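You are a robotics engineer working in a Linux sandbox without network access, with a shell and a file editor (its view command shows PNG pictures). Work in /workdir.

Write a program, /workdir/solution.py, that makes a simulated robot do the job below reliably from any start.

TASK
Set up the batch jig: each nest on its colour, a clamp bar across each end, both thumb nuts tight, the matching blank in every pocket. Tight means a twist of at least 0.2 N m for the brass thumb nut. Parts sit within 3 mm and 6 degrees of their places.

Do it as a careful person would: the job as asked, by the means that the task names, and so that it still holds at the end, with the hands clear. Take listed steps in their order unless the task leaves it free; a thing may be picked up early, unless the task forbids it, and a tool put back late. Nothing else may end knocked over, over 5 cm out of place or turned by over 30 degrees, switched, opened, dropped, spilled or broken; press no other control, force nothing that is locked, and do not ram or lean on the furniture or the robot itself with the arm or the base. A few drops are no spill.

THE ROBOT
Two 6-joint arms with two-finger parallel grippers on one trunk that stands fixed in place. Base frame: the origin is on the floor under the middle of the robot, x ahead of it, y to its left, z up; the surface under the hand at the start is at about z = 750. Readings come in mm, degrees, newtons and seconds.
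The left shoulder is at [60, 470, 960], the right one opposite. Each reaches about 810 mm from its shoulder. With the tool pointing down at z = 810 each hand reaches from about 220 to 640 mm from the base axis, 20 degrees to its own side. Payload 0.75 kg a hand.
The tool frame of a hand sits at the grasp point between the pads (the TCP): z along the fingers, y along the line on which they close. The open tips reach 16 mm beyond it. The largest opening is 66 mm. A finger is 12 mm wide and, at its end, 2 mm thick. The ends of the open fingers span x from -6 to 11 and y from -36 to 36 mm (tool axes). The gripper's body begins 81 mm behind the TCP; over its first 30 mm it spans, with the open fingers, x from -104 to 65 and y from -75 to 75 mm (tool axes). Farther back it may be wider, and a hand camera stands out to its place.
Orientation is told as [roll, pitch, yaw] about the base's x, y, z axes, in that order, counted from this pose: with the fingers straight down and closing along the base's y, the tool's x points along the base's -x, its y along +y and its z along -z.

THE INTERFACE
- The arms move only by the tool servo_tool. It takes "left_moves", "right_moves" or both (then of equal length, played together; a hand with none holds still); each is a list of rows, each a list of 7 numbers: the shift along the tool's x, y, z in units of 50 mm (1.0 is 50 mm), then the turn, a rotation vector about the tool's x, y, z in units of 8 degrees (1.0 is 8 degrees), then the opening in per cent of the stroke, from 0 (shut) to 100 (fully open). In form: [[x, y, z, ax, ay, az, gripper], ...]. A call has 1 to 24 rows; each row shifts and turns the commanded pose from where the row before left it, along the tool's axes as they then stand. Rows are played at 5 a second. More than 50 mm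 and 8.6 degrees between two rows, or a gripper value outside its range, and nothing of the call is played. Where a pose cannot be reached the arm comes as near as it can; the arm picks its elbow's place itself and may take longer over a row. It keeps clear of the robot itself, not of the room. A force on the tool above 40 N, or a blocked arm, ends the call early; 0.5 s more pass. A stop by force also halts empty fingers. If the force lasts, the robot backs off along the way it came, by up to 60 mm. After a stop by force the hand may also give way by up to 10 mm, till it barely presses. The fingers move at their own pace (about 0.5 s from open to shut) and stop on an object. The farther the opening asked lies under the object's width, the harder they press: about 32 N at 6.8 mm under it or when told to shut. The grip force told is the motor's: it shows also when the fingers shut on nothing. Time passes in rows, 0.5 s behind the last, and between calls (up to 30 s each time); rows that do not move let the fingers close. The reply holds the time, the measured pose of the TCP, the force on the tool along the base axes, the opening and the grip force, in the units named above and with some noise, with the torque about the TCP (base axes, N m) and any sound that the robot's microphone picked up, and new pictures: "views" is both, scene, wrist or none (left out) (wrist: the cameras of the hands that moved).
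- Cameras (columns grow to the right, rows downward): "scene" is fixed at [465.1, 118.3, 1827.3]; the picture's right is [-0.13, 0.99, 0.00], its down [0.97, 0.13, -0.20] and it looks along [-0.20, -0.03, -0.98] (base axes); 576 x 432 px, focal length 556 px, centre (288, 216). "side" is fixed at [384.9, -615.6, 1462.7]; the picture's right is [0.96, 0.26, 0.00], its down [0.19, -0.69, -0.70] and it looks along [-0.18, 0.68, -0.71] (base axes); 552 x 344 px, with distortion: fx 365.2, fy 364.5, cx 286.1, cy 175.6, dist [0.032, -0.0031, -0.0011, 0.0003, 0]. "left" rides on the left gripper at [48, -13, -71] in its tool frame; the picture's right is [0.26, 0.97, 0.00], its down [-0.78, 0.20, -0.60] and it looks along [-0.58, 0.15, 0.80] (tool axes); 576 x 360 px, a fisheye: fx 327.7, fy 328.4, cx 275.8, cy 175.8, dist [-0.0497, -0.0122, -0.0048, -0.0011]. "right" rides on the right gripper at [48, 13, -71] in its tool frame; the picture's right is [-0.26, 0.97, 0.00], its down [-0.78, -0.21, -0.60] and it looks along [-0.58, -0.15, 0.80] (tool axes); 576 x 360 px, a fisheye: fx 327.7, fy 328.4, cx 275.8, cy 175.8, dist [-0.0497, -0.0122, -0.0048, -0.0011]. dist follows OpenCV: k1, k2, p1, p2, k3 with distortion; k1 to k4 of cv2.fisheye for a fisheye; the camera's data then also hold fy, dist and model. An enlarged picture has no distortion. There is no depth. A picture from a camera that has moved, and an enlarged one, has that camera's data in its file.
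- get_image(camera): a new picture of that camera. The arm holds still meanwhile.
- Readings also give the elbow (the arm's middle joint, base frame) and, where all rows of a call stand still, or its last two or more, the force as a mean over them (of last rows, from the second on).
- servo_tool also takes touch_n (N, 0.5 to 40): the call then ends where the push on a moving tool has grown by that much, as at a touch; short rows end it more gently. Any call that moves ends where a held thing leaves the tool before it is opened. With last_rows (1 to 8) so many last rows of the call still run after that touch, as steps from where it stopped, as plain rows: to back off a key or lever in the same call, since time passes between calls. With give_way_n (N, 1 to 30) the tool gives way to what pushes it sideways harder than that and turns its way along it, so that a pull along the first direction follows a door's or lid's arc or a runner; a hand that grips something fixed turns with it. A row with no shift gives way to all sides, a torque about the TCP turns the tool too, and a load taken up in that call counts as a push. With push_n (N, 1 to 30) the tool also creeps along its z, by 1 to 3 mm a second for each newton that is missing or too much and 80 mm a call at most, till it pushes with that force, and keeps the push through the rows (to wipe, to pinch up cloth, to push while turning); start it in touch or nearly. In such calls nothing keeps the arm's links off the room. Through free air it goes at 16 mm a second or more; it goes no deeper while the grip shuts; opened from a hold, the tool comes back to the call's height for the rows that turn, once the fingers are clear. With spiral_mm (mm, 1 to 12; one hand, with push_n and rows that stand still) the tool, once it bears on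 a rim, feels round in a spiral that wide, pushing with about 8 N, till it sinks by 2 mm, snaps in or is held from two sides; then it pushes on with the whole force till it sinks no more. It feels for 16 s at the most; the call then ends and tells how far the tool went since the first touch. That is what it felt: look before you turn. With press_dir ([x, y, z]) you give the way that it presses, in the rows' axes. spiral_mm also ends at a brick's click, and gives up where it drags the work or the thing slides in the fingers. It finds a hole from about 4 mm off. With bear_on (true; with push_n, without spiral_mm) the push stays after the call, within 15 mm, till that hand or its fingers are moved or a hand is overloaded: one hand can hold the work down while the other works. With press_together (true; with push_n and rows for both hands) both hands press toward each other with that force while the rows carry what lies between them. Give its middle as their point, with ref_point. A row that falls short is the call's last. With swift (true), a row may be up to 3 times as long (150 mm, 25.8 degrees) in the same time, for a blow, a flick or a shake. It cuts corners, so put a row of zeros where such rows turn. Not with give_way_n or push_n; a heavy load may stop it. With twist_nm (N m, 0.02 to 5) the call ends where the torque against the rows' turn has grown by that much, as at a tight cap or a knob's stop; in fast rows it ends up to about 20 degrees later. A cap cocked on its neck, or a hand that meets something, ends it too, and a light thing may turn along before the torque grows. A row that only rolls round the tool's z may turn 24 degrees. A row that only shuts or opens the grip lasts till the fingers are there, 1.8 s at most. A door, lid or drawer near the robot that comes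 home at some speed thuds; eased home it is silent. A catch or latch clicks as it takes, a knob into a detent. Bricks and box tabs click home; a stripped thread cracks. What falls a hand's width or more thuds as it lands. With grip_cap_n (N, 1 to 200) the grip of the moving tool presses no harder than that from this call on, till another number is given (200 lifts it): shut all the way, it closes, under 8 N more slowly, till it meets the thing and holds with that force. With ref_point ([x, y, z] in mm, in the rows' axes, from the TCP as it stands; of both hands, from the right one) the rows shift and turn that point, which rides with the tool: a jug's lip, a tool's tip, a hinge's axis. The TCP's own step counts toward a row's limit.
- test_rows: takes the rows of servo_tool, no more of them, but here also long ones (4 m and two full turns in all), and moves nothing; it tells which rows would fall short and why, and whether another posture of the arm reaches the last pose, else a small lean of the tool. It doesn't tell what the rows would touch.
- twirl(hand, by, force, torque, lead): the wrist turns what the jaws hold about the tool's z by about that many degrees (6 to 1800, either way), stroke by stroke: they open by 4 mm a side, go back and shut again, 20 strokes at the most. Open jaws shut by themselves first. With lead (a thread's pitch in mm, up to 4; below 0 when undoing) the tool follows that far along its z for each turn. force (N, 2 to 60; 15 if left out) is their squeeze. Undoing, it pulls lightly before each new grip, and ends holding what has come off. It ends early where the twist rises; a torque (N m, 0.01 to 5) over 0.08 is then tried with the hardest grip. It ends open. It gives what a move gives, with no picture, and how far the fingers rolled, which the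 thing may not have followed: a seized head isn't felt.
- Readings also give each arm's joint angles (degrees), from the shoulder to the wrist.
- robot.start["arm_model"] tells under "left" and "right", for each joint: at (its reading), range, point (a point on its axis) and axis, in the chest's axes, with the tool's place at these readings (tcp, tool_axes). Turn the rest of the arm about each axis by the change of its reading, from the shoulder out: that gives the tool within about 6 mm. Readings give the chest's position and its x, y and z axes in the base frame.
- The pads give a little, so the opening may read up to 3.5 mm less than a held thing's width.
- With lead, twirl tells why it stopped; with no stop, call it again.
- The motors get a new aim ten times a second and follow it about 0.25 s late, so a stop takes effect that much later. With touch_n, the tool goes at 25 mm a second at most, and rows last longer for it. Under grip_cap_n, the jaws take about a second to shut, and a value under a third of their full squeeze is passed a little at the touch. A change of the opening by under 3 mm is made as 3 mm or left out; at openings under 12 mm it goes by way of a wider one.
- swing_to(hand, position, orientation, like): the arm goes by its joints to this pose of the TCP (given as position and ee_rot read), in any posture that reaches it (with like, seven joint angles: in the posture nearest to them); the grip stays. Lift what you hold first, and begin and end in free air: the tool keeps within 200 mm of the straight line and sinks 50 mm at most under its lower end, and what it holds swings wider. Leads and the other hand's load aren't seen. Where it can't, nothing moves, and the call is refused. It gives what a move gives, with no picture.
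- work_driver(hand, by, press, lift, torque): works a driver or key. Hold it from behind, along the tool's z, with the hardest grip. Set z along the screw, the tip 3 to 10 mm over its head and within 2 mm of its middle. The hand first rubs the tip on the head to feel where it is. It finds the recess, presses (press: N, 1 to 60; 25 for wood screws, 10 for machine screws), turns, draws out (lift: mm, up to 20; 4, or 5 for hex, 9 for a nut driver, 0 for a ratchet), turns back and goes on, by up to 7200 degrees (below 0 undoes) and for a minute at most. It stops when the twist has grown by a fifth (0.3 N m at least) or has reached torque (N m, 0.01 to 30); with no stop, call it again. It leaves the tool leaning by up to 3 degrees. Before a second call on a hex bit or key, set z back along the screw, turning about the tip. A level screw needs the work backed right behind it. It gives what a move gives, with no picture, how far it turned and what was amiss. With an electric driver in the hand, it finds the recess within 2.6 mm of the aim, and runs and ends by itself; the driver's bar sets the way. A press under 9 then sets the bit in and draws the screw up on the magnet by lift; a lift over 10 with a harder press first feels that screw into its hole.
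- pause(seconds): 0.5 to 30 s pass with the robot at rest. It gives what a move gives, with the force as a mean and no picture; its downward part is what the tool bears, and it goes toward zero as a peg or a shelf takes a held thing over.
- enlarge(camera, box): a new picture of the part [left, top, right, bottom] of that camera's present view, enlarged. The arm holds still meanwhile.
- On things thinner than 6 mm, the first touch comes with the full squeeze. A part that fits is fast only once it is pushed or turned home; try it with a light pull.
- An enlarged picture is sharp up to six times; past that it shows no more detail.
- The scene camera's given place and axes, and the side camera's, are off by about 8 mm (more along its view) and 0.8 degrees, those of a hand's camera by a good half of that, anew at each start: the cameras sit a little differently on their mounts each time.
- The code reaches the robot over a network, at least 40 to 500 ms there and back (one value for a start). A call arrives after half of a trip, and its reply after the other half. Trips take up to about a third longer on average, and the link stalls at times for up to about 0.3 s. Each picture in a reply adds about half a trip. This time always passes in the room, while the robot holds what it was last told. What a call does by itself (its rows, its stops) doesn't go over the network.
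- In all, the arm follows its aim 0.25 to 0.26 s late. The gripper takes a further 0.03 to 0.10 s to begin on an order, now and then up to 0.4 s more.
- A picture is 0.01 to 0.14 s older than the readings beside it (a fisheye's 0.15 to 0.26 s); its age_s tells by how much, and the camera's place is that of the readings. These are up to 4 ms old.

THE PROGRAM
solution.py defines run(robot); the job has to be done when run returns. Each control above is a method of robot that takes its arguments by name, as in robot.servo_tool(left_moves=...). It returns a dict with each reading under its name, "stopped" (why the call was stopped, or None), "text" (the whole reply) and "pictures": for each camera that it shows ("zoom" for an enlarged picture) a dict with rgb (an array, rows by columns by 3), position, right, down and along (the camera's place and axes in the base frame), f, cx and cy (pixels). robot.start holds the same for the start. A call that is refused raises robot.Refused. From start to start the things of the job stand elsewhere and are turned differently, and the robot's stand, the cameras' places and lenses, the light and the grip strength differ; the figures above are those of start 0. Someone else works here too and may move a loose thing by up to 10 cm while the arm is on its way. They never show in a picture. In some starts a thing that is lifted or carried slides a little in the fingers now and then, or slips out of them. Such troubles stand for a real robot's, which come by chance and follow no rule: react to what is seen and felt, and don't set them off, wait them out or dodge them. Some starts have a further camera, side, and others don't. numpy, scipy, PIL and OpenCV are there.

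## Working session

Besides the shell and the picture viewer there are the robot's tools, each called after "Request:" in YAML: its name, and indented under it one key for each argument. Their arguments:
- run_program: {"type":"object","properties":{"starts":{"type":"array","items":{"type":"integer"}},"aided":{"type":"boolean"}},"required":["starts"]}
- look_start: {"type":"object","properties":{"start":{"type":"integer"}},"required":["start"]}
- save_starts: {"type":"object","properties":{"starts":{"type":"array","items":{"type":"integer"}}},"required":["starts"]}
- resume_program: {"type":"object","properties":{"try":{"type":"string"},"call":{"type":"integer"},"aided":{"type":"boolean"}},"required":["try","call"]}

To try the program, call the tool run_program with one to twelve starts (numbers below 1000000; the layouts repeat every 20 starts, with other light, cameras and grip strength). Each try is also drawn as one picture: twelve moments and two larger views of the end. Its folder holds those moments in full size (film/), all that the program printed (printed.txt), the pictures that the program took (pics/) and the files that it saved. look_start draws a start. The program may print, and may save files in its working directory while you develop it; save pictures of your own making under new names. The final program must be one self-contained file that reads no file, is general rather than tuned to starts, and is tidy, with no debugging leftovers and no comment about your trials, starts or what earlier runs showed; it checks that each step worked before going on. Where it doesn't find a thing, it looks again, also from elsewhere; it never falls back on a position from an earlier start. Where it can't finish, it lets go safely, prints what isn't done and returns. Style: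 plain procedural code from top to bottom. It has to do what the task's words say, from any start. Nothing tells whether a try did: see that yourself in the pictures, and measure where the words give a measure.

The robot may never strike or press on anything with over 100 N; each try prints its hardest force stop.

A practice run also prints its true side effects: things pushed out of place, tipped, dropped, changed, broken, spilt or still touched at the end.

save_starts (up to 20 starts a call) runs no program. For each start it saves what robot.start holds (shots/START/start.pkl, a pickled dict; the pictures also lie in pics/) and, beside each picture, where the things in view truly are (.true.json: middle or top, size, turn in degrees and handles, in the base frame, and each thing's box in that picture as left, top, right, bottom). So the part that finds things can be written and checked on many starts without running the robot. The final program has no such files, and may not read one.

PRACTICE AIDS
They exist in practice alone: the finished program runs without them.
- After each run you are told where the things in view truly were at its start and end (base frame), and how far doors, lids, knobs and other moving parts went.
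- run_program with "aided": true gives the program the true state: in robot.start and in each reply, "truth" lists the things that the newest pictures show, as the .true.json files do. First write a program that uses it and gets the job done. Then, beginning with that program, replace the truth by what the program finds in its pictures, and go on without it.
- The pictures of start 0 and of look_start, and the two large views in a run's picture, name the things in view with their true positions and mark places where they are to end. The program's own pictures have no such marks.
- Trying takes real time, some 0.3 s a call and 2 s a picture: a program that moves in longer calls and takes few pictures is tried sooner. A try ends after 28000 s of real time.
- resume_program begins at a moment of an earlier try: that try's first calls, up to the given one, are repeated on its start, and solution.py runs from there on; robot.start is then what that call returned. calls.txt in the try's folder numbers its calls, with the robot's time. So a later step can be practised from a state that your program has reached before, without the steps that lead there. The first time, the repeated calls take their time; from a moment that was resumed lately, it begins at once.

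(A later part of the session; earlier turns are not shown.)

```bash
cd /workdir; cat src/c_vision.py
```

```text
# ---------------------------------------------------------------- pictures

SWELL = 0.4    # pixels


def make_view(picture, pose=None):
    """A picture with its lens and its camera's pose; clear marks the pixels that may be used."""
    if pose is None:
        pose = frame(np.array([picture['right'], picture['down'], picture['along']]).T,
                     picture['position'])
    rgb = cv2.GaussianBlur(np.asarray(picture['rgb'], np.float32), (0, 0), 0.6)
    return Record(rgb=rgb, pose=pose, clear=np.pad(np.ones(np.array(rgb.shape[:2]) - 6, np.uint8), 3),
                  centre=np.array([picture['cx'], picture['cy']]) - 0.5,
                  focal=np.array([picture['f'], picture.get('fy', picture['f'])]),
                  fisheye=picture['dist'] if picture.get('model') == 'fisheye' else None)


def project(view, points):
    local = apply(inv(view.pose), points)
    if view.fisheye is None:
        scale = 1 / np.maximum(local[..., 2], 1e-3)
    else:
        radius = np.hypot(local[..., 0], local[..., 1]) + 1e-9
        angle = np.minimum(np.arctan2(radius, local[..., 2]), 1.2)
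        scale = angle * np.polyval([*view.fisheye[3::-1], 1], angle ** 2) / radius
    return local[..., :2] * scale[..., None] * view.focal + view.centre


def in_sight(view, pixels):
    columns, rows = np.moveaxis(np.clip(pixels.round(), 0, np.array(view.clear.shape[::-1]) - 1).astype(int), -1, 0)
    return view.clear[rows, columns] > 0


def blank_out(view, model):
    """The view without the pixels that show these near things, whose edges would mislead."""
    clear = view.clear.copy()
    for part in model:
        outline = cv2.convexHull(project(view, outline_points([part])).round().astype(np.int32))
        cv2.fillConvexPoly(clear, outline, 0)
        cv2.polylines(clear, [outline], True, 0, 5)
    return Record(**dict(vars(view), clear=clear))


def sample(view, pixels):
    return cv2.remap(view.rgb, pixels.astype(np.float32), None, cv2.INTER_LINEAR,
                     borderMode=cv2.BORDER_REPLICATE)


def hidden(view, points, screens):
    """Which points have one of the (pose, solid) screens between them and the camera."""
    covered = np.zeros(len(points), bool)
    for pose, body in screens:
        local, eye = apply(inv(pose), points), apply(inv(pose), view.pose[:3, 3])
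        start = local @ body.planes[:, :3].T + body.planes[:, 3]
        end = body.planes[:, :3] @ eye + body.planes[:, 3]
        crossing = start / (start - end + 1e-9)
        enter = np.where(start > end, crossing, 0).max(1)
        leave = np.where(start < end, crossing, 1).min(1)
        covered |= np.maximum(enter, 0) < np.minimum(leave, 1)
    return covered


def visible_edges(view, model, screens):
    """The edges of the model that the camera can see: points, directions, the way out of the
    body where they are its outline, and weights."""
    found = []
    for k, (pose, body) in enumerate(model):
        sight = apply(inv(pose), view.pose[:3, 3]) - body.edges[:, :3]
        face1, face2 = body.edges[:, 6:9], body.edges[:, 9:12]
        front1, front2 = ((sight * face).sum(1) / norm(sight, axis=1) for face in (face1, face2))
        crease = (np.minimum(front1, front2) > 0.15) & ((face1 * face2).sum(1) < 0.8)
        outward = (face1 + face2) * (front1 * front2 < 0)[:, None]
        rows = np.c_[apply(pose, body.edges[:, :3]), body.edges[:, 3:6] @ pose[:3, :3].T,
                     outward @ pose[:3, :3].T, np.where(crease, 0.5, 1)]
        rows = rows[crease | ((front1 > 0) != (front2 > 0))]
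        rows = rows[in_sight(view, project(view, rows[:, :3]))]
        found.append(rows[~hidden(view, rows[:, :3], model[:k] + model[k + 1:] + screens)])
    return np.hsplit(np.vstack(found), [3, 6, 9])


def edge_peaks(view, pixels, along, across, reach):
    """Places and strengths of the colour steps on a line across each edge point."""
    steps = np.arange(-reach - 1, reach + 1.01, 0.5)
    lines = pixels[:, None] + steps[:, None] * across[:, None]
    colours = sum(sample(view, lines + k * along[:, None]) for k in (-1.2, 0, 1.2)) / 3
    slope = norm(colours[:, 2:] - colours[:, :-2], axis=2)
    before, here, after = slope[:, :-2], slope[:, 1:-1], slope[:, 2:]
    places = steps[2:-2] + 0.25 * (before - after) / np.minimum(before - 2 * here + after, -1e-6)
    peak = (here > before) & (here >= after) & in_sight(view, lines[:, 2:-2])
    return np.where(peak, places, 0), peak * here ** 2 / (here ** 2 + 50)


def fit(view, model, pose, play, screens=(), blur=4.0):
    """Move the model, a list of (pose, solid) that rides with pose, onto the picture's edges.

    play: how far each of the six coordinates may be off, in the axes of pose; blur: how many
    pixels the edges may be off at first. A seventh coordinate lets the outline swell or shrink
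    a little, as light and shadow make it. Gives the new pose, the share of the edges that was
    found, and the spread that is left."""
    prior, now = np.diag(1 / np.square([*play, SWELL])), pose
    for width in np.geomspace(blur, 0.7, 2 + int(np.log2(blur) * 1.5)):
        moved = now @ inv(pose)
        points, ways, outward, trust = visible_edges(view, [(moved @ p, b) for p, b in model], list(screens))
        if len(points) < 12:
            return Record(pose=pose, share=0.0, count=0, spread=np.diag(np.square(play)))
        pixels = project(view, points)
        along = project(view, points + 0.05 * ways) - pixels
        along /= norm(along, axis=1)[:, None] + 1e-12
        across = along[:, ::-1] * [1, -1]
        places, strength = edge_peaks(view, pixels, along, across, np.ceil(2.5 * width))
        local = apply(inv(now), points)
        nudged = [apply(now @ from_six(0.01 * e), local) for e in np.eye(6)] + [points + 0.01 * outward]
        slopes = np.stack([((project(view, p) - pixels) * across).sum(1) / 0.01 for p in nudged], 1)
        slopes[:, 6] = np.sign(slopes[:, 6].round(3))
        step, gone = np.zeros(7), np.r_[to_six(inv(pose) @ now), 0]
        for _ in range(4):
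            near = strength * np.exp(-0.5 * ((places - (slopes @ step)[:, None]) / width) ** 2)
            total = near.sum(1) + 1e-9
            weight = trust[:, 0] * total / (total + 0.15)
            weight *= min(1, 40 / weight.sum()) / (0.5 * width) ** 2
            spread = inv(slopes.T @ (slopes * weight[:, None]) + prior)
            step = spread @ (slopes.T @ (weight * (near * places).sum(1) / total) - prior @ gone)
        now = now @ from_six(step[:6])
    match = (strength * np.exp(-0.5 * (places - (slopes @ step)[:, None]) ** 2)).max(1)
    return Record(pose=now, share=np.average(match, weights=trust[:, 0]), count=len(match), spread=spread[:6, :6])


def edge_field(rgb):
    """How clear an edge each pixel lies on, times the cosine and sine of twice its direction."""
    gx, gy = (cv2.Sobel(rgb, -1, *order, scale=1 / 8) for order in ((1, 0), (0, 1)))
    strength = (gx * gx + gy * gy).sum(2) + 40
    return np.dstack([f.sum(2) / strength for f in (gy * gy - gx * gx, -2 * gx * gy)])


def plan_field(view, xs, ys, z):
    """The edge field of the picture as it falls on a level grid at height z."""
    pixels = project(view, np.dstack([*np.meshgrid(xs, ys), np.full((len(ys), len(xs)), z)]))
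    return edge_field(cv2.GaussianBlur(sample(view, pixels), (0, 0), 0.7)) * in_sight(view, pixels)[..., None]


def edge_match(field, points, ways, rim):
    """How well edges agree with the field at each place; points count cells from that place."""
    cells = np.clip(np.round(points[:, 1::-1]).astype(int), -rim, rim) + rim
    doubled = 2 * np.arctan2(ways[:, 1], ways[:, 0])
    pattern = np.zeros((2 * rim + 1, 2 * rim + 1, 2), np.float32)
    np.add.at(pattern, tuple(cells.T), np.c_[np.cos(doubled), np.sin(doubled)])
    return cv2.matchTemplate(field, pattern, cv2.TM_CCORR)


def sweep(view, name, z, low, high, headings, grain, count):
    """The likeliest poses of a thing that stands at height z with its middle between low and
    high, by the edge directions in a plan view at the height of its top."""
    edges = KINDS[name].solids[0].edges
    ups, sharp = edges[:, [8, 11]], (edges[:, 6:9] * edges[:, 9:]).sum(1) < 0.9
    points, ways = np.hsplit(edges[(ups.max(1) > 0.05) & (sharp | (ups.min(1) < 0.05)), :6], 2)
    rim = int(norm(points[:, :2], axis=1).max() / grain) + 3
    xs, ys = (np.arange(a - rim * grain, b + rim * grain, grain) for a, b in zip(low, high))
    field = plan_field(view, xs, ys, z + points[:, 2].mean())
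    scores = [edge_match(field, apply(turn('z', a), points) / grain, apply(turn('z', a), ways), rim) for a in headings]
    best, angles = np.max(scores, 0), np.asarray(headings)[np.argmax(scores, 0)]
    peaks = np.argwhere(best == cv2.dilate(best, np.ones((9, 9), np.uint8)))
    peaks = peaks[np.argsort(-best[tuple(peaks.T)])[:count]]
    return [shift(xs[j + rim], ys[i + rim], z) @ turn('z', angles[i, j]) for i, j in peaks]


def slant_sweep(view, name, rest, spot, reach):
    """The likeliest poses, with their scores, of a small thing that lies fallen over within reach
    of the spot. Its outline depends on the line of sight, and is cast along that."""
    eye, z, rim = view.pose[:3, 3], spot[2] + middle(name, rest)[2], 36
    field = plan_field(view, *(c + np.arange(-reach - rim, reach + rim + 1) for c in spot[:2]), z)
    whole, found = Record(**dict(vars(view), clear=np.ones_like(view.clear))), []
    for angle in range(0, 360 if tilt(rest) < 135 else 1, 12):
        pose = shift(*spot) @ turn('z', angle) @ rest
        points, ways, _, _ = visible_edges(whole, bodies(name, pose), [])
        a, b = (eye + (p - eye) * (z - eye[2]) / (p[:, 2:] - eye[2]) for p in (points, points + 0.1 * ways))
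        scores = edge_match(field, a - spot, b - a, rim) / len(a)
        i, j = np.unravel_index(scores.argmax(), scores.shape)
        found.append(Record(score=scores[i, j], pose=shift(j - reach, i - reach) @ pose))
    return sorted(found, key=lambda f: -f.score)[:3]


# Each colour is one or more boxes of (hue, saturation, value), from low to high.
COLOURS = {
    'red': [((-20, 0.22, 0.2), (9, 1, 1))],
    'green': [((115, 0.22, 0.15), (178, 1, 1))],
    'blue': [((200, 0.38, 0.2), (245, 1, 1))],
    'black': [((120, 0, 0), (290, 0.55, 0.5)), ((-60, 0, 0), (300, 0.2, 0.5))],
    'brass': [((37, 0.2, 0.25), (80, 1, 1))],
    'copper': [((14, 0.2, 0.25), (40, 1, 1))],
    'steel': [((130, 0, 0.3), (250, 0.4, 1)), ((-60, 0, 0.3), (300, 0.15, 1))],
}


def colour_match(view, name, pose, screens=()):
    """The share of a thing's top that has the right colour; glare counts as nearly right.
    A quarter of the top has to be in view."""
    votes, count = [], 0
    if tilt(pose) > 45:
        pose = shift(*middle(name, pose)) @ shift(z=-KINDS[name].height / 2)
    for colour, spots in KINDS[name].paint:
        points = apply(pose, spots)
        rgb = sample(view, project(view, points)[None]) / 255
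        hsv = cv2.cvtColor(rgb, cv2.COLOR_RGB2HSV)[0]
        hsv[:, 0] = (hsv[:, 0] + 60) % 360 - 60
        right = np.any([((hsv >= a) & (hsv <= b)).all(1) for a, b in COLOURS[colour]], 0)
        glare = (rgb[0, :, :2] > 0.94).all(1)
        seen = in_sight(view, project(view, points)) & ~hidden(view, points, screens)
        votes += list(np.maximum(right, 0.8 * glare)[seen])
        count += len(points)
    return (sum(votes) + 0.5) / (max(len(votes), count / 4) + 1)


def judge(view, name, pose, play, screens=(), blur=3.0):
    """Fit one thing and score it by its edges and its colour."""
    result = fit(view, bodies(name, pose), pose, play, screens, blur)
    result.name, result.seat = name, None
    result.score = result.share * (0.4 + 0.6 * colour_match(view, name, result.pose, screens))
    return result


def encloses(thing, point, margin=0.0):
    """Whether the point lies in the box round a thing, widened by margin."""
    shape = KINDS[thing.name]
    half = np.r_[shape.solids[0].corners[:, :2].max(0), shape.height / 2]
    return bool((abs(apply(inv(thing.pose), point) - [0, 0, half[2]]) < half + margin + [0, 0, 3]).all())


def sightings(view, name, low, high, count, taken=(), z=TABLE, play=(5, 5, 0.5, 0.2, 0.2, 5), screens=()):
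    """Places between low and high where the picture may show such a thing upright, best first."""
    long = KINDS[name].symmetry >= 180
    headings = np.arange(0, 180 if long else KINDS[name].symmetry or 1, 2.5 if long else 10)
    poses = sweep(view, name, z, low, high, headings, 2 if long else 1, 4 * count)
    poses = [p for p in poses if not any(encloses(t, middle(name, p)) for t in taken)][:count]
    if name == 'jig':
        poses += [p @ turn('z', 180) for p in poses]
    return sorted((judge(view, name, p, play, screens) for p in poses), key=lambda f: -f.score)


def choose(found, wanted, least):
    """The best sightings that do not overlap, as many of each name as are wanted."""
    chosen = []
    for f in sorted(found, key=lambda f: -f.score):
        room = wanted.count(f.name) > [c.name for c in chosen].count(f.name)
        if room and f.score > least and not any(
                encloses(a, middle(b.name, b.pose), 5) for c in chosen for a, b in ((c, f), (f, c))):
            chosen.append(f)
    return chosen
```

```bash
cd /workdir; cat src/d_arms.py src/e_calibrate.py
```

```text
# ---------------------------------------------------------------- arms

UPPER_ARM, CRANK = np.hypot(300, 59.55), np.degrees(np.arctan2(59.55, 300))
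FOREARM, HAND = 300.0, 199.6
LOWEST = np.array([-160, -95, 16, -170, -102, -172])
HIGHEST = np.array([160, 68.5, 168, 170, 122, 172])
DOWN = np.diag([-1.0, 1, -1, 1])
# A joint hangs off its aim by about SAG and stops short of it by about BAND; SLACK takes it
# well back through that play.
SAG = np.array([0, -1.15, -0.55, 0, 0, 0])
BAND = np.array([0.25, 0.7, 0.42, 0.13, 0.1, 0.3])
SLACK = np.array([1.0, 2.2, 1.5, 1.0, 1.0, 1.3])


def shoulder(side):
    return np.array([60.0, -470 * side, 960])


def forward(side, q):
    return (shift(*shoulder(side)) @ turn('z', side * q[0]) @ turn('y', q[1] + CRANK)
            @ shift(z=UPPER_ARM) @ turn('y', q[2] - CRANK - 90) @ shift(x=FOREARM)
            @ turn('x', side * q[3]) @ turn('y', q[4]) @ turn('x', side * q[5])
            @ shift(x=HAND) @ turn('y', 90))


def inverse(side, pose):
    """The two postures, one for each bend of the wrist, that give this pose of the tool."""
    x, y, z = pose[:3, 3] - HAND * pose[:3, 2] - shoulder(side)
    cosine = (x * x + y * y + z * z - UPPER_ARM ** 2 - FOREARM ** 2) / (2 * UPPER_ARM * FOREARM)
    if abs(cosine) > 1:
        return []
    bend = np.arccos(cosine)
    lift = np.arctan2(np.hypot(x, y), z) - np.arctan2(FOREARM * np.sin(bend), UPPER_ARM + FOREARM * cosine)
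    swivel, lift, bend = np.degrees([np.arctan2(y, x), lift, bend])
    w = (turn('z', swivel) @ turn('y', lift + bend - 90)).T @ pose @ turn('y', -90)
    return [np.r_[side * swivel, lift - CRANK, bend + CRANK, np.degrees([
        side * np.arctan2(s * w[1, 0], -s * w[2, 0]), s * np.arccos(np.clip(w[0, 0], -1, 1)),
        side * np.arctan2(s * w[0, 1], s * w[0, 2])])] for s in (1, -1)]


def make_arm(robot, name, side):
    mount = shift(48, 12.8 * side, -70.8) @ turn('z', 90 + 14.83 * side) @ turn('x', -36.62)
    arm = Record(robot=robot, name=name, side=side, drawn_mount=mount, mount=mount,
                 offsets=np.zeros(6), base=np.zeros(3), calibrated=False, sag=SAG,
                 held=None, hold=None, taken=None, origin=None)
    note(arm, robot.start)
    arm.aim = arm.joints
    return arm


def note(arm, reply):
    """Take over the arm's readings; the pose is read more finely than the joints."""
    axes = Rotation.from_euler('xyz', reply[arm.name + '_ee_rot'], degrees=True).as_matrix()
    rough = np.delete(reply[arm.name + '_joint angles'], 2)
    fine = inverse(arm.side, frame(axes, reply[arm.name + '_position']) @ DOWN)
    arm.joints = next((q for q in fine if abs(q - rough).max() < 3), rough)
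    arm.gap = reply[arm.name + '_finger_gap']
    arm.moment = np.array(reply[arm.name + '_moment'])


def tool_pose(arm, q=None):
    """Where the tool truly is at these readings of the joints, or at the present ones."""
    return shift(*arm.base) @ forward(arm.side, (arm.joints if q is None else q) + arm.offsets)


def postures(arm, pose):
    found = [q - arm.offsets for q in inverse(arm.side, shift(*-arm.base) @ pose)]
    return [q for q in found if (q > LOWEST).all() and (q < HIGHEST).all()]


def posture(arm, pose, like=None):
    """The joint readings for this pose that are nearest to the given or the present ones."""
    like = arm.joints if like is None else like
    found = [q for q in postures(arm, pose) if abs(q - like).max() < 100]
    if not found:
        raise Trouble('the %s arm cannot get there' % arm.name)
    return min(found, key=lambda q: abs(q - like).max())


def command(arm, control, **arguments):
    try:
        reply = control(**arguments)
    except arm.robot.Refused as reason:
        raise Trouble('a move was refused: %s' % reason)
    note(arm, reply)
    if reply['stopped']:
        arm.aim = arm.joints
    return reply


def swing(arm, aim):
    """Move by the joints; a long way that is refused is gone in halves."""
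    pose = forward(arm.side, aim)
    angles = Rotation.from_matrix((pose @ DOWN)[:3, :3]).as_euler('xyz', degrees=True)
    try:
        reply = command(arm, arm.robot.swing_to, hand=arm.name, position=pose[:3, 3].tolist(),
                        orientation=angles.tolist(), like=np.insert(aim, 2, 0).tolist())
    except Trouble:
        if abs(aim - arm.joints).max() < 40:
            raise
        swing(arm, (aim + arm.joints + arm.sag) / 2)
        return swing(arm, aim)
    if reply['stopped']:
        raise Trouble('the %s arm was %s' % (arm.name, reply['stopped']))
    arm.aim = aim


def play_rows(arm, rows, **options):
    """Gives the reason for which the rows were stopped, if they were."""
    return command(arm, arm.robot.servo_tool, views='none', **options, **{arm.name + '_moves': rows})['stopped']


def glide(arm, way):
    """Go through a list of postures, one row for each, with the fingers shut."""
    poses = [forward(arm.side, q) for q in [arm.aim] + [q + arm.sag for q in way]]
    rows = [[*(to_six(inv(a) @ b) / np.repeat([50, 8], 3)).tolist(), 0.0] for a, b in zip(poses, poses[1:])]
    for k in range(0, len(rows), 24):
        if stopped := play_rows(arm, rows[k:k + 24]):
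            raise Trouble('the %s arm was %s' % (arm.name, stopped))
    arm.aim = way[-1] + arm.sag


def set_gap(arm, gap):
    play_rows(arm, [[0.0] * 6 + [float(min(1.5 * gap + 0.7, 100)) if gap else 0.0]])


def approach(arm, pose, tolerance=1.0, tries=3):
    """Come down to the pose with every joint moving the way it does in a descent, and lead
    each by what it stopped short, so that friction leaves the tool where it should be."""
    want = posture(arm, pose)
    above = posture(arm, shift(z=10) @ pose, want)
    way = np.where(abs(want - above) > 0.1, np.sign(want - above), np.sign(want - arm.joints))
    for attempt in range(tries):
        arm.lead = arm.sag + way * BAND
        if ((want - arm.joints) * way < -0.1).any() or tool_pose(arm)[2, 3] < pose[2, 3] + 10:
            swing(arm, above + arm.lead - way * SLACK)
        swing(arm, want + arm.lead)
        miss = to_six(inv(pose) @ tool_pose(arm))
        arm.sag = np.clip(arm.sag + (want - arm.joints) * (0.35 if norm(miss[:3]) < 1.2 else 0.8), SAG - 1, SAG + 1)
        if norm(miss[:3]) < tolerance and norm(miss[3:]) < tolerance:
            break
    if norm(miss[:3]) > 6:
        raise Trouble('something is in the way of the %s hand' % arm.name)


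def lower(arm, pose):
    """Go on down after an approach; gives how far above the pose the tool stays."""
    swing(arm, posture(arm, pose) + arm.lead)
    return tool_pose(arm)[2, 3] - pose[2, 3]


def rise(arm, height):
    """Go straight up: the aims are first taken across the joints' play."""
    here, target = arm.joints, raised(arm, arm.joints, height)
    way = np.where(abs(target - here) > 0.01 * height, np.sign(target - here), 0)
    swing(arm, here + 0.15 * (target - here) + arm.sag + way * BAND)
    swing(arm, target + arm.sag + way * BAND)


def raised(arm, q, height):
    """The posture that much higher, drawn in a little where the arm is too short for it."""
    pose = shift(z=height) @ tool_pose(arm, q)
    inward = (shoulder(arm.side) - pose[:3, 3]) * [1, 1, 0]
    for share in (0, 0.01, 0.02, 0.04, 0.08, 0.15):
        for other in postures(arm, shift(*share * inward) @ pose):
            if abs(other - q).max() < 70:
                return other
    return q - [0, height / 8, 0, 0, 0, 0]


def hand_view(arm):
    command(arm, arm.robot.pause, seconds=0.5)
    picture = arm.robot.get_image(camera=arm.name)['pictures'][arm.name]
    return make_view(picture, tool_pose(arm) @ arm.mount)


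# ---------------------------------------------------------------- keeping clear

MAP_CORNER, MAP_CELLS, MAP_CELL = np.array([0.0, -900]), (450, 900), 2.0
STAND_EDGE, STAND_TOP = 173.0, 839.0      # the plate that carries the arms


def far_edge(world):
    """Behind the jig stand things that are not the job's."""
    return outline_points(bodies('jig', world.jig.pose)[:1])[:, 0].max()


def height_map(world, margin, without=()):
    """How high the things on the table reach, each widened by margin. Whatever may stand
    behind the job's things and well to their sides is counted as walls."""
    heights = np.full(MAP_CELLS, TABLE, np.float32)
    for behind, height in ((22, 25), (32, 45), (220, 300)):
        heights[int((far_edge(world) + behind + 10 * world.doubt - MAP_CORNER[0]) / MAP_CELL):] = TABLE + height
    ys = MAP_CORNER[1] + MAP_CELL * np.arange(MAP_CELLS[1])
    heights[:, (ys < world.bounds[0][1] - 200) | (ys > world.bounds[1][1] + 200)] = TABLE + 200
    heights[:int((STAND_EDGE + max(arm.base[0] for arm in world.arms) - MAP_CORNER[0]) / MAP_CELL)] = STAND_TOP
    tops = [apply(pose, body.corners) for thing in [world.jig] + world.parts
            if not any(thing is other for other in without)
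            for pose, body in bodies(thing.name, thing.pose)]
    for corners in sorted(tops, key=lambda c: c[:, 2].max()):
        cells = np.round((corners[:, :2] - MAP_CORNER) / MAP_CELL).astype(np.int32)
        cv2.fillConvexPoly(heights, cv2.convexHull(cells[:, ::-1].copy()), float(corners[:, 2].max()))
    size = 2 * int(margin / MAP_CELL) + 1
    return cv2.dilate(heights, cv2.getStructuringElement(cv2.MORPH_ELLIPSE, (size, size)))


def headroom(heights, points):
    """How far the points could sink before they touch; below zero where they do."""
    cells = np.round((points[:, :2] - MAP_CORNER) / MAP_CELL).astype(int)
    return (points[:, 2] - heights[tuple(np.clip(cells, 0, np.array(MAP_CELLS) - 1).T)]).min()


def off_stand(arm, q, points):
    """How far the robot, which goes by its readings, takes the hand to be from its stand."""
    x, _, z = apply(forward(arm.side, q), points).T
    return np.maximum(x - STAND_EDGE, z - STAND_TOP).min()


def level_way(arm, first, last):
    """Postures, a small step apart, that take a part straight and level from one posture to
    the other; none if the arm cannot follow that line."""
    start, end = tool_pose(arm, first), tool_pose(arm, last)
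    for spin in heading(end @ inv(start)) + np.array([0, 360, -360]):
        shares = np.linspace(0, 1, 2 + int(max(norm((end - start)[:3, 3]) / 24, abs(spin) / 7)))
        way = [first]
        for share in shares[1:]:
            pose = frame((turn('z', share * spin) @ start)[:3, :3], (start + share * (end - start))[:3, 3])
            way += [q for q in postures(arm, pose) if abs(q - way[-1]).max() < 22][:1]
        if len(way) == len(shares) and abs(way[-1] - last).max() < 30:
            return way[1:]
    return []


def travel(world, arm, target, clearance=16):
    """Go to a posture, by way of points high enough to clear everything. A part is carried
    slowly and level where that can be done, so that it lands well if it slips."""
    heights = height_map(world, 14, [arm.held])
    points = hand_points(arm.gap)
    if arm.held:
        points = np.vstack([points, outline_points(bodies(arm.held.name, arm.hold))])
    for up, over in sorted(itertools.product((0, 15, 30, 50, 90, 140, 200), repeat=2), key=sum):
        first, last = raised(arm, arm.joints, up), raised(arm, target, over)
        way = level_way(arm, first, last) if arm.held else []
        steps = [first, *way, last] if way else np.linspace(first, last, 3 + int(abs(first - last).max() / 4))
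        if all(headroom(heights, apply(tool_pose(arm, q), points)) > clearance for q in steps):
            break
    if up:
        rise(arm, up)
    if len(way) > 2:
        glide(arm, way)
    for q in [last, target] if over else [target]:
        swing(arm, q + arm.sag)


def park(world, arm):
    """Out of the fixed camera's view and the other arm's way."""
    pose = shift(180, -540 * arm.side, 1060) @ turn('z', -30 * arm.side) @ DOWN
    target = inverse(arm.side, pose)[0]
    if abs(target - arm.joints).max() > 6:
        if world.bounds:
            travel(world, arm, target, 45)
        else:
            swing(arm, target)


def park_arms(world, but=None):
    for arm in world.arms:
        if arm is not but:
            park(world, arm)


# ---------------------------------------------------------------- calibration

def viewpoint(arm, spot, yaw, lean, height):
    """The pose of the tool from which its camera, that high over the spot, sees it just
    beyond the finger tips."""
    pose = turn('z', yaw) @ turn('y', -lean) @ DOWN
    camera = pose @ arm.drawn_mount
    sight = camera[:3, :3] @ [0, -0.25, 1]
    return shift(*(spot + sight * height / sight[2] - camera[:3, 3])) @ pose


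def viewing_postures(world, arm, spot, count, heights=(190, 250)):
    """Postures that show the spot, as unlike each other as they can be."""
    ground, points, found = height_map(world, 40), hand_points(66), []
    for yaw, lean, height in itertools.product(range(0, 360, 20), range(-30, 36, 13), heights):
        pose = viewpoint(arm, spot, yaw, lean, height)
        if headroom(ground, apply(pose, points)) > 55:
            found += [(abs(lean) + height / 10, q) for q in postures(arm, pose)
                      if q[1] > -25 and 28 < q[2] < 140 and abs(q[3]) < 70 and q[4] > 15
                      and world.dice.random() >= min(world.doubt, 0.5)]
    found = [q for _, q in sorted(found, key=lambda entry: entry[0])]
    chosen = found[:1]
    while len(chosen) < min(count, len(found)):
        chosen.append(max(found, key=lambda q: min(norm((q - c) * [3, 1, 1, 1, 1, 0.5]) for c in chosen)))
    return sorted(chosen, key=lambda q: q[5])


def fit_mount(arm, views):
    """Where the camera sits, from the open fingers: their edges alone are in all the pictures."""
    view = Record(**dict(vars(views[0]), rgb=np.mean([v.rgb for v in views], 0), pose=arm.drawn_mount))
    model = fingers(np.eye(4), 66)
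    points, ways = np.hsplit(np.array([np.r_[p, w] for p, w, _, _ in zip(
        *visible_edges(view, model[::2], model[1::2])) if p[2] > -28]), 2)
    along = project(view, points + 0.05 * ways) - project(view, points)
    doubled = 2 * np.arctan2(along[:, 1], along[:, 0])
    field = cv2.GaussianBlur(np.mean([edge_field(v.rgb) for v in views], 0), (0, 0), 2)
    shifts = np.mgrid[-14:15, -14:15, -22:23:2].reshape(3, -1).T @ arm.drawn_mount[:3, :3].T
    edges = sample(Record(rgb=field), project(view, shifts[:, None] + points))
    pose = shift(*shifts[np.argmax((edges * np.c_[np.cos(doubled), np.sin(doubled)]).sum((1, 2)))])
    for blur in (3, 2):
        model = fingers(pose, 66)
        seen = fit(view, model[::2], pose, (2, 2, 2, 0.2, 0.2, 0.2), model[1::2], blur)
        pose = seen.pose
    if seen.share < 0.45:
        raise Trouble('the %s camera does not show its fingers' % arm.name)
    arm.mount = inv(pose) @ arm.drawn_mount


def adjust_arm(arm, jig, sights):
    """Find the joints' offsets and the base's place that explain (joints, jig as seen, spread)."""
    floor = np.diag([0.5, 0.5, 0.5, 0.15, 0.15, 0.15]) ** 2
    scales = [np.linalg.cholesky(inv(spread + floor)).T for _, _, spread in sights]

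    def misses(x):
        arm.offsets, arm.base = x[:6], x[6:]
        found = [scale @ to_six(inv(jig) @ tool_pose(arm, q) @ arm.mount @ seen)
                 for (q, seen, _), scale in zip(sights, scales)]
        return np.concatenate(found + [x / [1.2, 1.2, 1.5, 3, 3, 3, 15, 15, 4]])

    best = least_squares(misses, np.r_[arm.offsets, arm.base], loss='soft_l1', f_scale=1.5)
    return norm(misses(best.x)[:-9].reshape(-1, 6), axis=1)


def past_hand(arm, view):
    """A hand picture without the fingers and what they hold."""
    tool = view.pose @ inv(arm.mount)
    return blank_out(view, fingers(tool, arm.gap) + (bodies(arm.held.name, tool @ arm.hold) if arm.held else []))


def assembly(world, without=None):
    """The jig with all that is seated on it."""
    return [body for thing in [world.jig] + [p for p in world.parts if p.seat and p is not without]
            for body in bodies(thing.name, thing.pose)]


def find_jig(world, view, reach):
    """The jig in a hand picture; reach: how far it may be off."""
    pose = world.jig.pose
    starts, play, blur = [level(pose, TABLE)], (3, 3, 2, 0.6, 0.6, 1.5), 6
    if reach > 5:
        starts = sweep(view, 'jig', TABLE, pose[:2, 3] - reach, pose[:2, 3] + reach,
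                       heading(pose) + np.arange(-12, 13, 2), 3, 4)
        play, blur = (15, 15, 12, 4, 4, 4), 12
    found = [fit(view, [(s @ inv(pose) @ p, b) for p, b in assembly(world)], s, play, blur=blur) for s in starts]
    return max(found, key=lambda f: f.share * colour_match(view, 'jig', f.pose))


def calibrate(world, arm):
    """Look at the jig from several postures and learn how the readings differ from the truth."""
    park_arms(world, but=arm)
    set_gap(arm, 70)
    shots = []
    for q in viewing_postures(world, arm, world.jig.pose[:3, 3], 8):
        travel(world, arm, q, 45)
        shots.append((arm.joints, hand_view(arm)))
    learn_arm(world, arm, shots)


def learn_arm(world, arm, shots):
    arm.offsets, arm.base = np.zeros(6), np.zeros(3)
    fit_mount(arm, [view for _, view in shots])
    for reach in (50, 12, 0):
        sights = []
        for q, view in shots:
            view.pose = tool_pose(arm, q) @ arm.mount
            seen = find_jig(world, past_hand(arm, view), reach)
            if seen.share > 0.55 and seen.count > 150:
                sights.append((q, inv(view.pose) @ seen.pose, seen.spread))
        misses = adjust_arm(arm, world.jig.pose, sights) if sights else np.zeros(0)
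    if (misses < 6).sum() < max(3, len(shots) / 2):
        raise Trouble('the %s hand camera does not find the jig' % arm.name)
    arm.calibrated = True
```

```bash
cd /workdir; cat src/f_survey.py src/g_plan.py
```

```text
# ---------------------------------------------------------------- finding the things

SURE = 0.62     # the score from which a sighting needs no second look


def make_seats():
    """Every place on the jig, in the order of the job; entry: how high its way in begins."""
    seats = [(0 if y else 1, colour + ' nest', shift(0, y, PLATE), STUD - PLATE - 3 * bool(y))
             for colour, y in ROWS.items()]
    for x in (-PIN, PIN):
        seats += [(2, 'bar', shift(x, 0, PLATE + 10) @ turn('z', 90), STUD - PLATE - 10),
                  (3, 'nut', shift(x, 0, PLATE + 20), STUD - PLATE - 20)]
    seats += [(4, name, shift(x, ROWS[colour], PLATE), 10) for name, colour in BLANKS.items() for x in POCKETS]
    return [Record(stage=stage, name=name, pose=pose, entry=entry, part=None, done=False)
            for stage, name, pose, entry in sorted(seats, key=lambda seat: seat[0])]


def scene_view(robot):
    """The fixed camera's picture, with the table pieced together from enlargements."""
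    whole = robot.get_image(camera='scene')['pictures']['scene']
    size = np.array(whole['rgb'].shape[1::-1])
    table = layer(np.array(list(itertools.product(range(170, 700, 10), range(-650, 651, 10)))), TABLE)
    pixels = project(make_view(whole), table)
    low, high, tile = np.maximum(pixels.min(0), 0), np.minimum(pixels.max(0), size), size / 3
    rgb = cv2.resize(whole['rgb'], None, fx=3, fy=3, interpolation=cv2.INTER_CUBIC)
    for corner in itertools.product(*(np.linspace(a, b - t, int(np.ceil((b - a) / t)))
                                      for a, b, t in zip(low, high, tile))):
        if ((pixels > corner) & (pixels < corner + tile)).all(1).sum() > 20:
            box = np.r_[corner, corner + tile].tolist()
            zoom = robot.enlarge(camera='scene', box=box)['pictures']['zoom']
            k = 3 * whole['f'] / zoom['f']
            offset = [3 * whole[c] - 0.5 - k * (zoom[c] - 0.5) for c in ('cx', 'cy')]
            cv2.warpAffine(zoom['rgb'], np.c_[k * np.eye(2), offset], rgb.shape[1::-1], rgb,
                           borderMode=cv2.BORDER_TRANSPARENT)
    return make_view(dict(whole, rgb=rgb, fy=3 * whole['f'], **{c: 3 * whole[c] for c in ('f', 'cx', 'cy')}))


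def move_jig(world, pose):
    for thing in [p for p in world.parts if p.seat]:
        thing.pose = pose @ inv(world.jig.pose) @ thing.pose
    world.jig.pose = pose


def survey_jig(world, view):
    if not any(part.seat for part in world.parts):
        best = sightings(view, 'jig', (200, -400), (700, 400), 4)[0]
        if best.score < 0.4:
            raise Trouble('the jig is not in sight')
        world.jig = Record(name='jig', pose=level(best.pose, TABLE))
        return
    old = world.jig.pose
    starts = sweep(view, 'jig', TABLE, old[:2, 3] - 120, old[:2, 3] + 120,
                   heading(old) + np.arange(-45, 46, 2.5), 2, 8)
    best = max((fit(view, [(s @ inv(old) @ p, b) for p, b in assembly(world)], s, (5, 5, 0.5, 0.2, 0.2, 3))
                for s in [level(old, TABLE)] + starts), key=lambda f: f.share)
    move_jig(world, level(best.pose, TABLE))


def table_sightings(world, view, wanted, low, high, count=40):
    """Sightings of parts that stand on the table; the long ones are found first."""
    long = [name for name in wanted if KINDS[name].symmetry == 180]
    found = [f for name in sorted(set(long)) for f in sightings(view, name, low, high, 5, [world.jig])]
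    taken = [world.jig] + choose(found, long, 0.5)
    return found + [f for name in sorted(set(wanted) - set(long))
                    for f in sightings(view, name, low, high, count, taken)]


def seat_sighting(view, seat, pose, screens):
    """A part in or over its seat, which is at this pose; lie is its pose in the seat's frame."""
    best = max((judge(view, seat.name, pose @ shift(z=z), (1, 1, 1.5, 1, 1, 1.5), screens)
                for z in np.linspace(0, seat.entry, 3)), key=lambda f: f.score)
    best.lie = inv(pose) @ best.pose
    high = {'nut': seat.entry + 4}.get(seat.name, 6.5 if seat.name in BLANKS else 3)
    if -5 < best.lie[2, 3] < high and norm(best.lie[:2, 3]) < 2.7 and tilt(best.lie) < 5.5:
        best.seat = seat
    return best


def explained(world, view, name, pose):
    """Whether the line of sight through this pose meets a known part of the same colour."""
    eye, point = view.pose[:3, 3], middle(name, pose)
    foot = eye + (point - eye) * (TABLE - eye[2]) / (point[2] - eye[2])
    return hidden(view, foot[None], [body for part in world.parts for body in bodies(part.name, part.pose)
                                     if KINDS[part.name].paint[0][0] == KINDS[name].paint[0][0]])[0]


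def stray_sightings(world, view, name, low, high):
    """Sightings of a part that may have fallen: any way up, on the table, on the jig or in a seat."""
    screens, taken, levels = assembly(world), [world.jig] + world.parts, TABLE + np.array([0, 14, 26, 38])
    exact, wide = height_map(world, 0), height_map(world, 20)
    found = [f for z in levels for f in sightings(view, name, low, high, 3, taken, z, [5] * 6, screens)]
    spots = np.array(list(itertools.product(*(np.arange(a + 22, b + 22, 45) for a, b in zip(low, high)), levels)))
    fallen = [f for spot in spots if headroom(wide, spot[None]) < 8
              for rest in KINDS[name].rests[1:] for f in slant_sweep(view, name, rest, spot, 23)
              if headroom(exact, middle(name, f.pose)[None]) > 0 and not explained(world, view, name, f.pose)]
    found += [judge(view, name, f.pose, [5] * 6, screens) for f in sorted(fallen, key=lambda f: -f.score)[:16]]
    found = [f for f in found for corners in [apply(f.pose, KINDS[name].solids[0].corners)]
             if headroom(exact, corners) > -11 and headroom(wide, corners) < 15
             and not explained(world, view, name, f.pose)]
    for seat in world.seats:
        pose = world.jig.pose @ seat.pose
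        if seat.name == name and not seat.part and (low < pose[:2, 3]).all() and (pose[:2, 3] < high).all():
            found.append(seat_sighting(view, seat, pose, screens))
            found[-1].score += 0.03
    return found


def look_closer(world, spot, missing):
    """What a hand's camera sees round a spot on the table. It sees better than the fixed one."""
    for arm in sorted(world.arms, key=lambda arm: norm(shoulder(arm.side) - spot)):
        for q in viewing_postures(world, arm, spot, 1):
            park_arms(world, but=arm)
            if not arm.held:
                set_gap(arm, 70)
            travel(world, arm, q, 45)
            view = past_hand(arm, hand_view(arm))
            low, high = spot[:2] - 90, np.minimum(spot[:2] + 90, [far_edge(world) + 25, np.inf])
            found = table_sightings(world, view, missing, low, high, 10)
            for name in sorted(set(missing) & world.handled):
                found += stray_sightings(world, view, name, low, high)
            for f in found:
                f.score += 0.1
            return found
    return []


def take_seat(world, part, seat):
    part.pose = world.jig.pose @ seat.pose @ shift(z=seat.entry if seat.name == 'nut' else 0)
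    part.seat, seat.part, seat.done = seat, part, seat.name != 'nut'


def list_parts(world, known, chosen):
    """Make the chosen sightings the loose parts, and stretch the job's bounds round them."""
    world.parts = list(known)
    for f in chosen:
        astray = tilt(f.pose) > 7 or f.pose[2, 3] > TABLE + 7
        world.parts.append(Record(name=f.name, pose=f.pose if astray else level(f.pose, TABLE),
                                  seat=None, astray=astray))
    if not world.handled:
        sure = [world.jig] + [f for f in chosen if f.score > SURE]
        corners = outline_points([body for thing in sure for body in bodies(thing.name, thing.pose)])
        world.bounds = corners[:, :2].min(0) + 3, corners[:, :2].max(0) - 3


def spots_to_search(world, traces, doubtful):
    """Where a part was last, where one may have been seen, and then all of the job's ground."""
    (_, right), (_, left) = world.bounds
    grid = [np.array([far_edge(world) - back, y, TABLE])
            for y in np.arange(right - 30, left + 90, 120) for back in (50, 175)]
    start = (traces + [world.jig.pose[:3, 3]])[0]
    return [s for s in traces + doubtful + sorted(grid, key=lambda s: norm(s - start))
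            if right - 160 < s[1] < left + 160]


def survey(world):
    """Find the jig and the loose parts anew; look for the doubtful ones from close by."""
    park_arms(world)
    view = scene_view(world.robot)
    survey_jig(world, view)
    wanted, held = [seat.name for seat in world.seats if not seat.part], [a.held for a in world.arms if a.held]
    for part in held:
        wanted.remove(part.name)
        part.pose = shift(z=TABLE)
    known = [part for part in world.parts if part.seat] + held
    before = [part for part in world.parts if not any(part is other for other in known)]
    found = table_sightings(world, view, wanted, np.array([170, -650]), np.array([far_edge(world) + 25, 650]))
    list_parts(world, known, choose(found, wanted, 0.3))
    for arm in world.arms:
        if not arm.calibrated:
            calibrate(world, arm)
    looked = []
    while len(sure := choose(found, wanted, SURE)) < len(wanted):
        missing = [name for name in wanted if wanted.count(name) > [f.name for f in sure].count(name)]
        traces = [np.r_[p.pose[:2, 3], TABLE] for p in before if p.name in missing
                  and not any(f.name == p.name and apart(f.pose, p.pose) < 15 for f in sure)]
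        doubtful = [f.pose[:3, 3] for f in choose(found, wanted, 0.3) if f.score <= SURE and tilt(f.pose) < 7]
        spot = next((s for s in spots_to_search(world, traces, doubtful)
                     if all(norm((s - t)[:2]) > 45 for t in looked)), None)
        if spot is None:
            break
        looked.append(spot)
        list_parts(world, known, sure)
        found = [f for f in found if f.score > SURE or norm((f.pose[:3, 3] - spot)[:2]) > 45]
        found += look_closer(world, spot, missing)
    chosen = choose(found, wanted, 0.52)
    list_parts(world, known, chosen)
    for f, part in zip(chosen, world.parts[len(known):]):
        if f.seat:
            take_seat(world, part, f.seat)


# ---------------------------------------------------------------- choosing arm and grip

HOVER = 42.0
LEANS = (0, 8, -8, 16, -16, 23, -23, 29, -29, 35, 40)
STEEP = (45, -45, 90, -90, 135, -135, 180)      # for parts that have fallen over
SPARE = 14.0    # how much wider than a part the fingers open


def grip_pose(name, lean, offset):
    """The tool's pose in the frame of a part that it grips, leaning about the closing line.
    A nut is taken on the tool's axis, the rest in the middle of the pads. A hexagon that
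    lies on a flat can only be taken across its corners."""
    if lean in STEEP:
        return (turn('z', 30 * (name == 'hexagon')) @ shift(z=KINDS[name].height - KINDS[name].pinch * 0.7)
                @ turn('y', -lean) @ DOWN @ shift(-PAD, 0, -9))
    height = KINDS[name].pinch + 5 * abs(np.sin(np.radians(lean))) + 2 * np.cos(np.radians(lean))
    return (shift(offset if lean >= 0 else -offset, 0, height) @ turn('y', -lean) @ DOWN
            @ shift(0 if name == 'nut' else -PAD, 0, -14))


def alike(name, pose):
    """The poses in which a part looks and fits the same."""
    ends = [pose]
    if tilt(pose) > 45 and name != 'nut':
        ends.append(pose @ shift(z=KINDS[name].height) @ turn('x', 180))
    return [end @ turn('z', a) for end in ends for a in range(0, 360, KINDS[name].symmetry or 15)]


def nearest_alike(name, pose, like):
    """The same pose of a part, turned by its symmetry to come nearest to the other."""
    angle, step = heading(inv(like) @ pose), KINDS[name].symmetry
    return pose @ turn('z', -(step * np.round(angle / step) if step else angle))


def strain(q):
    """How awkward a posture is: a stretched arm, a straight or a twisted wrist."""
    return ((max(0, 42 - q[2]) / 20) ** 2 + (max(0, q[1] - 60) / 4) ** 2 + (max(0, 40 - abs(q[4])) / 18) ** 2
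            + (q[3] / 110) ** 2 + 0.5 * (q[4] < 0) + (q[5] / 450) ** 2 + (max(0, abs(q[5]) - 150) / 15) ** 2)


def stances(world, name, pose, gap, without, leans=LEANS, lift=0.0, cants=(0,), spare=0):
    """For each arm and grip, the best way to have the hand on a part that lies at this pose,
    or within spare of it. A hand that is canted sideways tips the part into line as it shuts."""
    maps = [height_map(world, margin, without) for margin in (2 + spare, 6, 12)]
    points, table = hand_points(gap), {}
    for arm, lean, offset in itertools.product(world.arms, leans, KINDS[name].offsets):
        grip, options = grip_pose(name, lean, offset), []
        if norm(shoulder(arm.side)[:2] - pose[:2, 3]) > 645 + 3.5 * abs(lean) - offset:
            continue
        for way, cant in itertools.product(alike(name, pose), cants):
            take = shift(z=abs(cant) / 5) @ turn('x', cant) @ grip
            tool = shift(z=lift) @ way @ take
            if tool[2, 2] < -0.6 and abs(tool[2, 1]) < 0.45:
                options += [(strain(q) + 30 * tool[2, 1] ** 2 + world.doubt * world.dice.random(), way, take, tool, q)
                            for q in postures(arm, tool)
                            if q[1] < 66 - spare / 2 and q[2] > 22 + spare and abs(q[4]) > 14 + spare]
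        for cost, way, take, tool, q in sorted(options, key=lambda option: option[0]):
            key, hand = (arm.name, lean, offset), apply(tool, points)
            if key in table and table[key].cost < cost:
                break
            high = [h for h in postures(arm, shift(z=HOVER + 18 + 5 * spare) @ tool) if abs(h - q).max() < 45]
            if high and headroom(maps[0], hand) > 0 and (room := off_stand(arm, q, points)) > spare:
                cost += 1.5 * (room < 5) + sum(p for p, m in zip((1.0, 0.3), maps[1:]) if headroom(m, hand) < 0)
                if key not in table or cost < table[key].cost:
                    table[key] = Record(arm=arm, key=key, cost=cost, pose=way, grip=grip, take=take, joints=q)
    return table


def release_height(world, seat):
    """A nest next to a seated one is let go above it, and slides down its pins."""
    beside = [s for s in world.seats if s.part and 'nest' in s.name and apart(s.pose, seat.pose) < 50]
    return 10.5 if 'nest' in seat.name and beside else seat.entry - 0.5 if seat.name == 'nut' else 0.0


def seat_stances(world, seat):
    return stances(world, seat.name, world.jig.pose @ seat.pose, KINDS[seat.name].width + 5, [],
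                   lift=release_height(world, seat))


def part_stances(world, part, pose=None):
    steep = STEEP if part.astray and tilt(part.pose) > 45 else ()
    cramped = pose is None and not part.seat and part.pose[0, 3] < STAND_EDGE + 90
    return stances(world, part.name, part.pose if pose is None else pose, KINDS[part.name].width + SPARE,
                   [part], steep or LEANS, cants=(0, 10, -10) if cramped else (0,), spare=0 if pose is None else 3)


def best_move(start, end, care):
    """The cheapest grip that serves at both ends; care weighs the end."""
    moves = [Record(cost=start[key].cost + care * (end[key].cost + min(abs(key[1]) / 32, 1.3) ** 2
                                                   + (key[2] / 36) ** 2), start=start[key], end=end[key])
             for key in start if key in end]
    return min(moves, key=lambda move: move.cost, default=Record(cost=np.inf))


def stretch(name, pose):
    """How far the wrist that is worse off has to reach for a part; a hand leans along a long one."""
    leans = (-120, 120) if KINDS[name].symmetry == 180 else (0,)
    return max(min(norm((shoulder(side) - apply(pose, np.array([lean, 0, 0])))[:2]) for lean in leans)
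               for side in (1, -1))


def free_spots(world, part, count, rest=np.eye(4), beyond=0):
    """Bare places among the job's things, those that both arms reach best first."""
    heights, (low, high) = height_map(world, 12, [part]), world.bounds
    points, spots = outline_points(bodies(part.name, shift(z=0.5) @ rest)), []
    symmetry = 360 if 45 < tilt(rest) < 135 else KINDS[part.name].symmetry
    angles = range(0, symmetry or 1, 45 if symmetry in (90, 360) else 15 if symmetry == 180 else 30)
    places = [(shift(x, y, TABLE) @ turn('z', angle), angle) for angle in angles
              for x in np.arange(low[0], high[0], 12) for y in np.arange(low[1], high[1], 12)]
    for pose, angle in sorted(places, key=lambda place: stretch(part.name, place[0])):
        body = apply(pose, points)
        if ((body[:, :2] > low).all() and (body[:, :2] < high).all() and headroom(heights, body) > 0
                and stretch(part.name, pose) > beyond
                and all(a != angle or apart(other, pose) > 35 for other, a in spots)):
            spots.append((pose, angle))
            if len(spots) == count:
                break
    return [pose @ rest for pose, _ in spots]


def route(world, part, start, ends, rest=np.eye(4)):
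    """The first move of a part on its way to one of the ends, which are (seat, stances):
    straight there, or to a spot on the table from which another grip takes it on."""
    best = min((Record(move=best_move(start, end, 2), part=part, seat=seat) for seat, end in ends),
               key=lambda step: step.move.cost)
    best.cost = best.move.cost
    if best.cost > 3 + 3 * part.astray:
        for spot in free_spots(world, part, 48 if part.astray or KINDS[part.name].height < 20 else 20, rest):
            between = part_stances(world, part, spot)
            first = best_move(start, between, 0.5)
            cost = 2.5 + first.cost + min(best_move(between, end, 2).cost for _, end in ends)
            if cost < best.cost and norm(to_six(inv(part.pose) @ nearest_alike(part.name, spot, part.pose))) > 12:
                best = Record(cost=cost, move=first, part=part, seat=None)
    return best


def route_to_table(world, part, beyond=0):
    ends = [(None, part_stances(world, part, spot)) for spot in free_spots(world, part, 24, beyond=beyond)]
    return route(world, part, part_stances(world, part), ends or [(None, {})],
                 KINDS[part.name].rests[:1 + part.astray][-1])


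def possible_steps(world, seats):
    """Moves in the order in which they are preferred: to stand a fallen part up again, to fill
    the hardest seat, and to make room where parts pass from one arm to the other."""
    loose = [part for part in world.parts if not part.seat]
    yield from (route_to_table(world, part) for part in loose if part.astray)
    ends = sorted(((seat, seat_stances(world, seat)) for seat in seats),
                  key=lambda end: -best_move(end[1], end[1], 2).cost)
    for seat, end in ends:
        options = [(part, part_stances(world, part)) for part in loose
                   if part.name == seat.name and not part.astray and end]
        for part, start in sorted(options, key=lambda option: best_move(option[1], end, 2).cost):
            yield route(world, part, start, [(seat, end)])
    if any(part.name == seat.name for part in loose for seat in seats):
        yield from (route_to_table(world, part, 700) for part in sorted(loose, key=lambda p: stretch(p.name, p.pose))
                    if stretch(part.name, part.pose) < 660)


def plan(world, seats):
    for step in possible_steps(world, seats):
        if step.cost < np.inf:
            return step
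    raise Trouble('no %s can be found and brought to its place' % seats[0].name)
```

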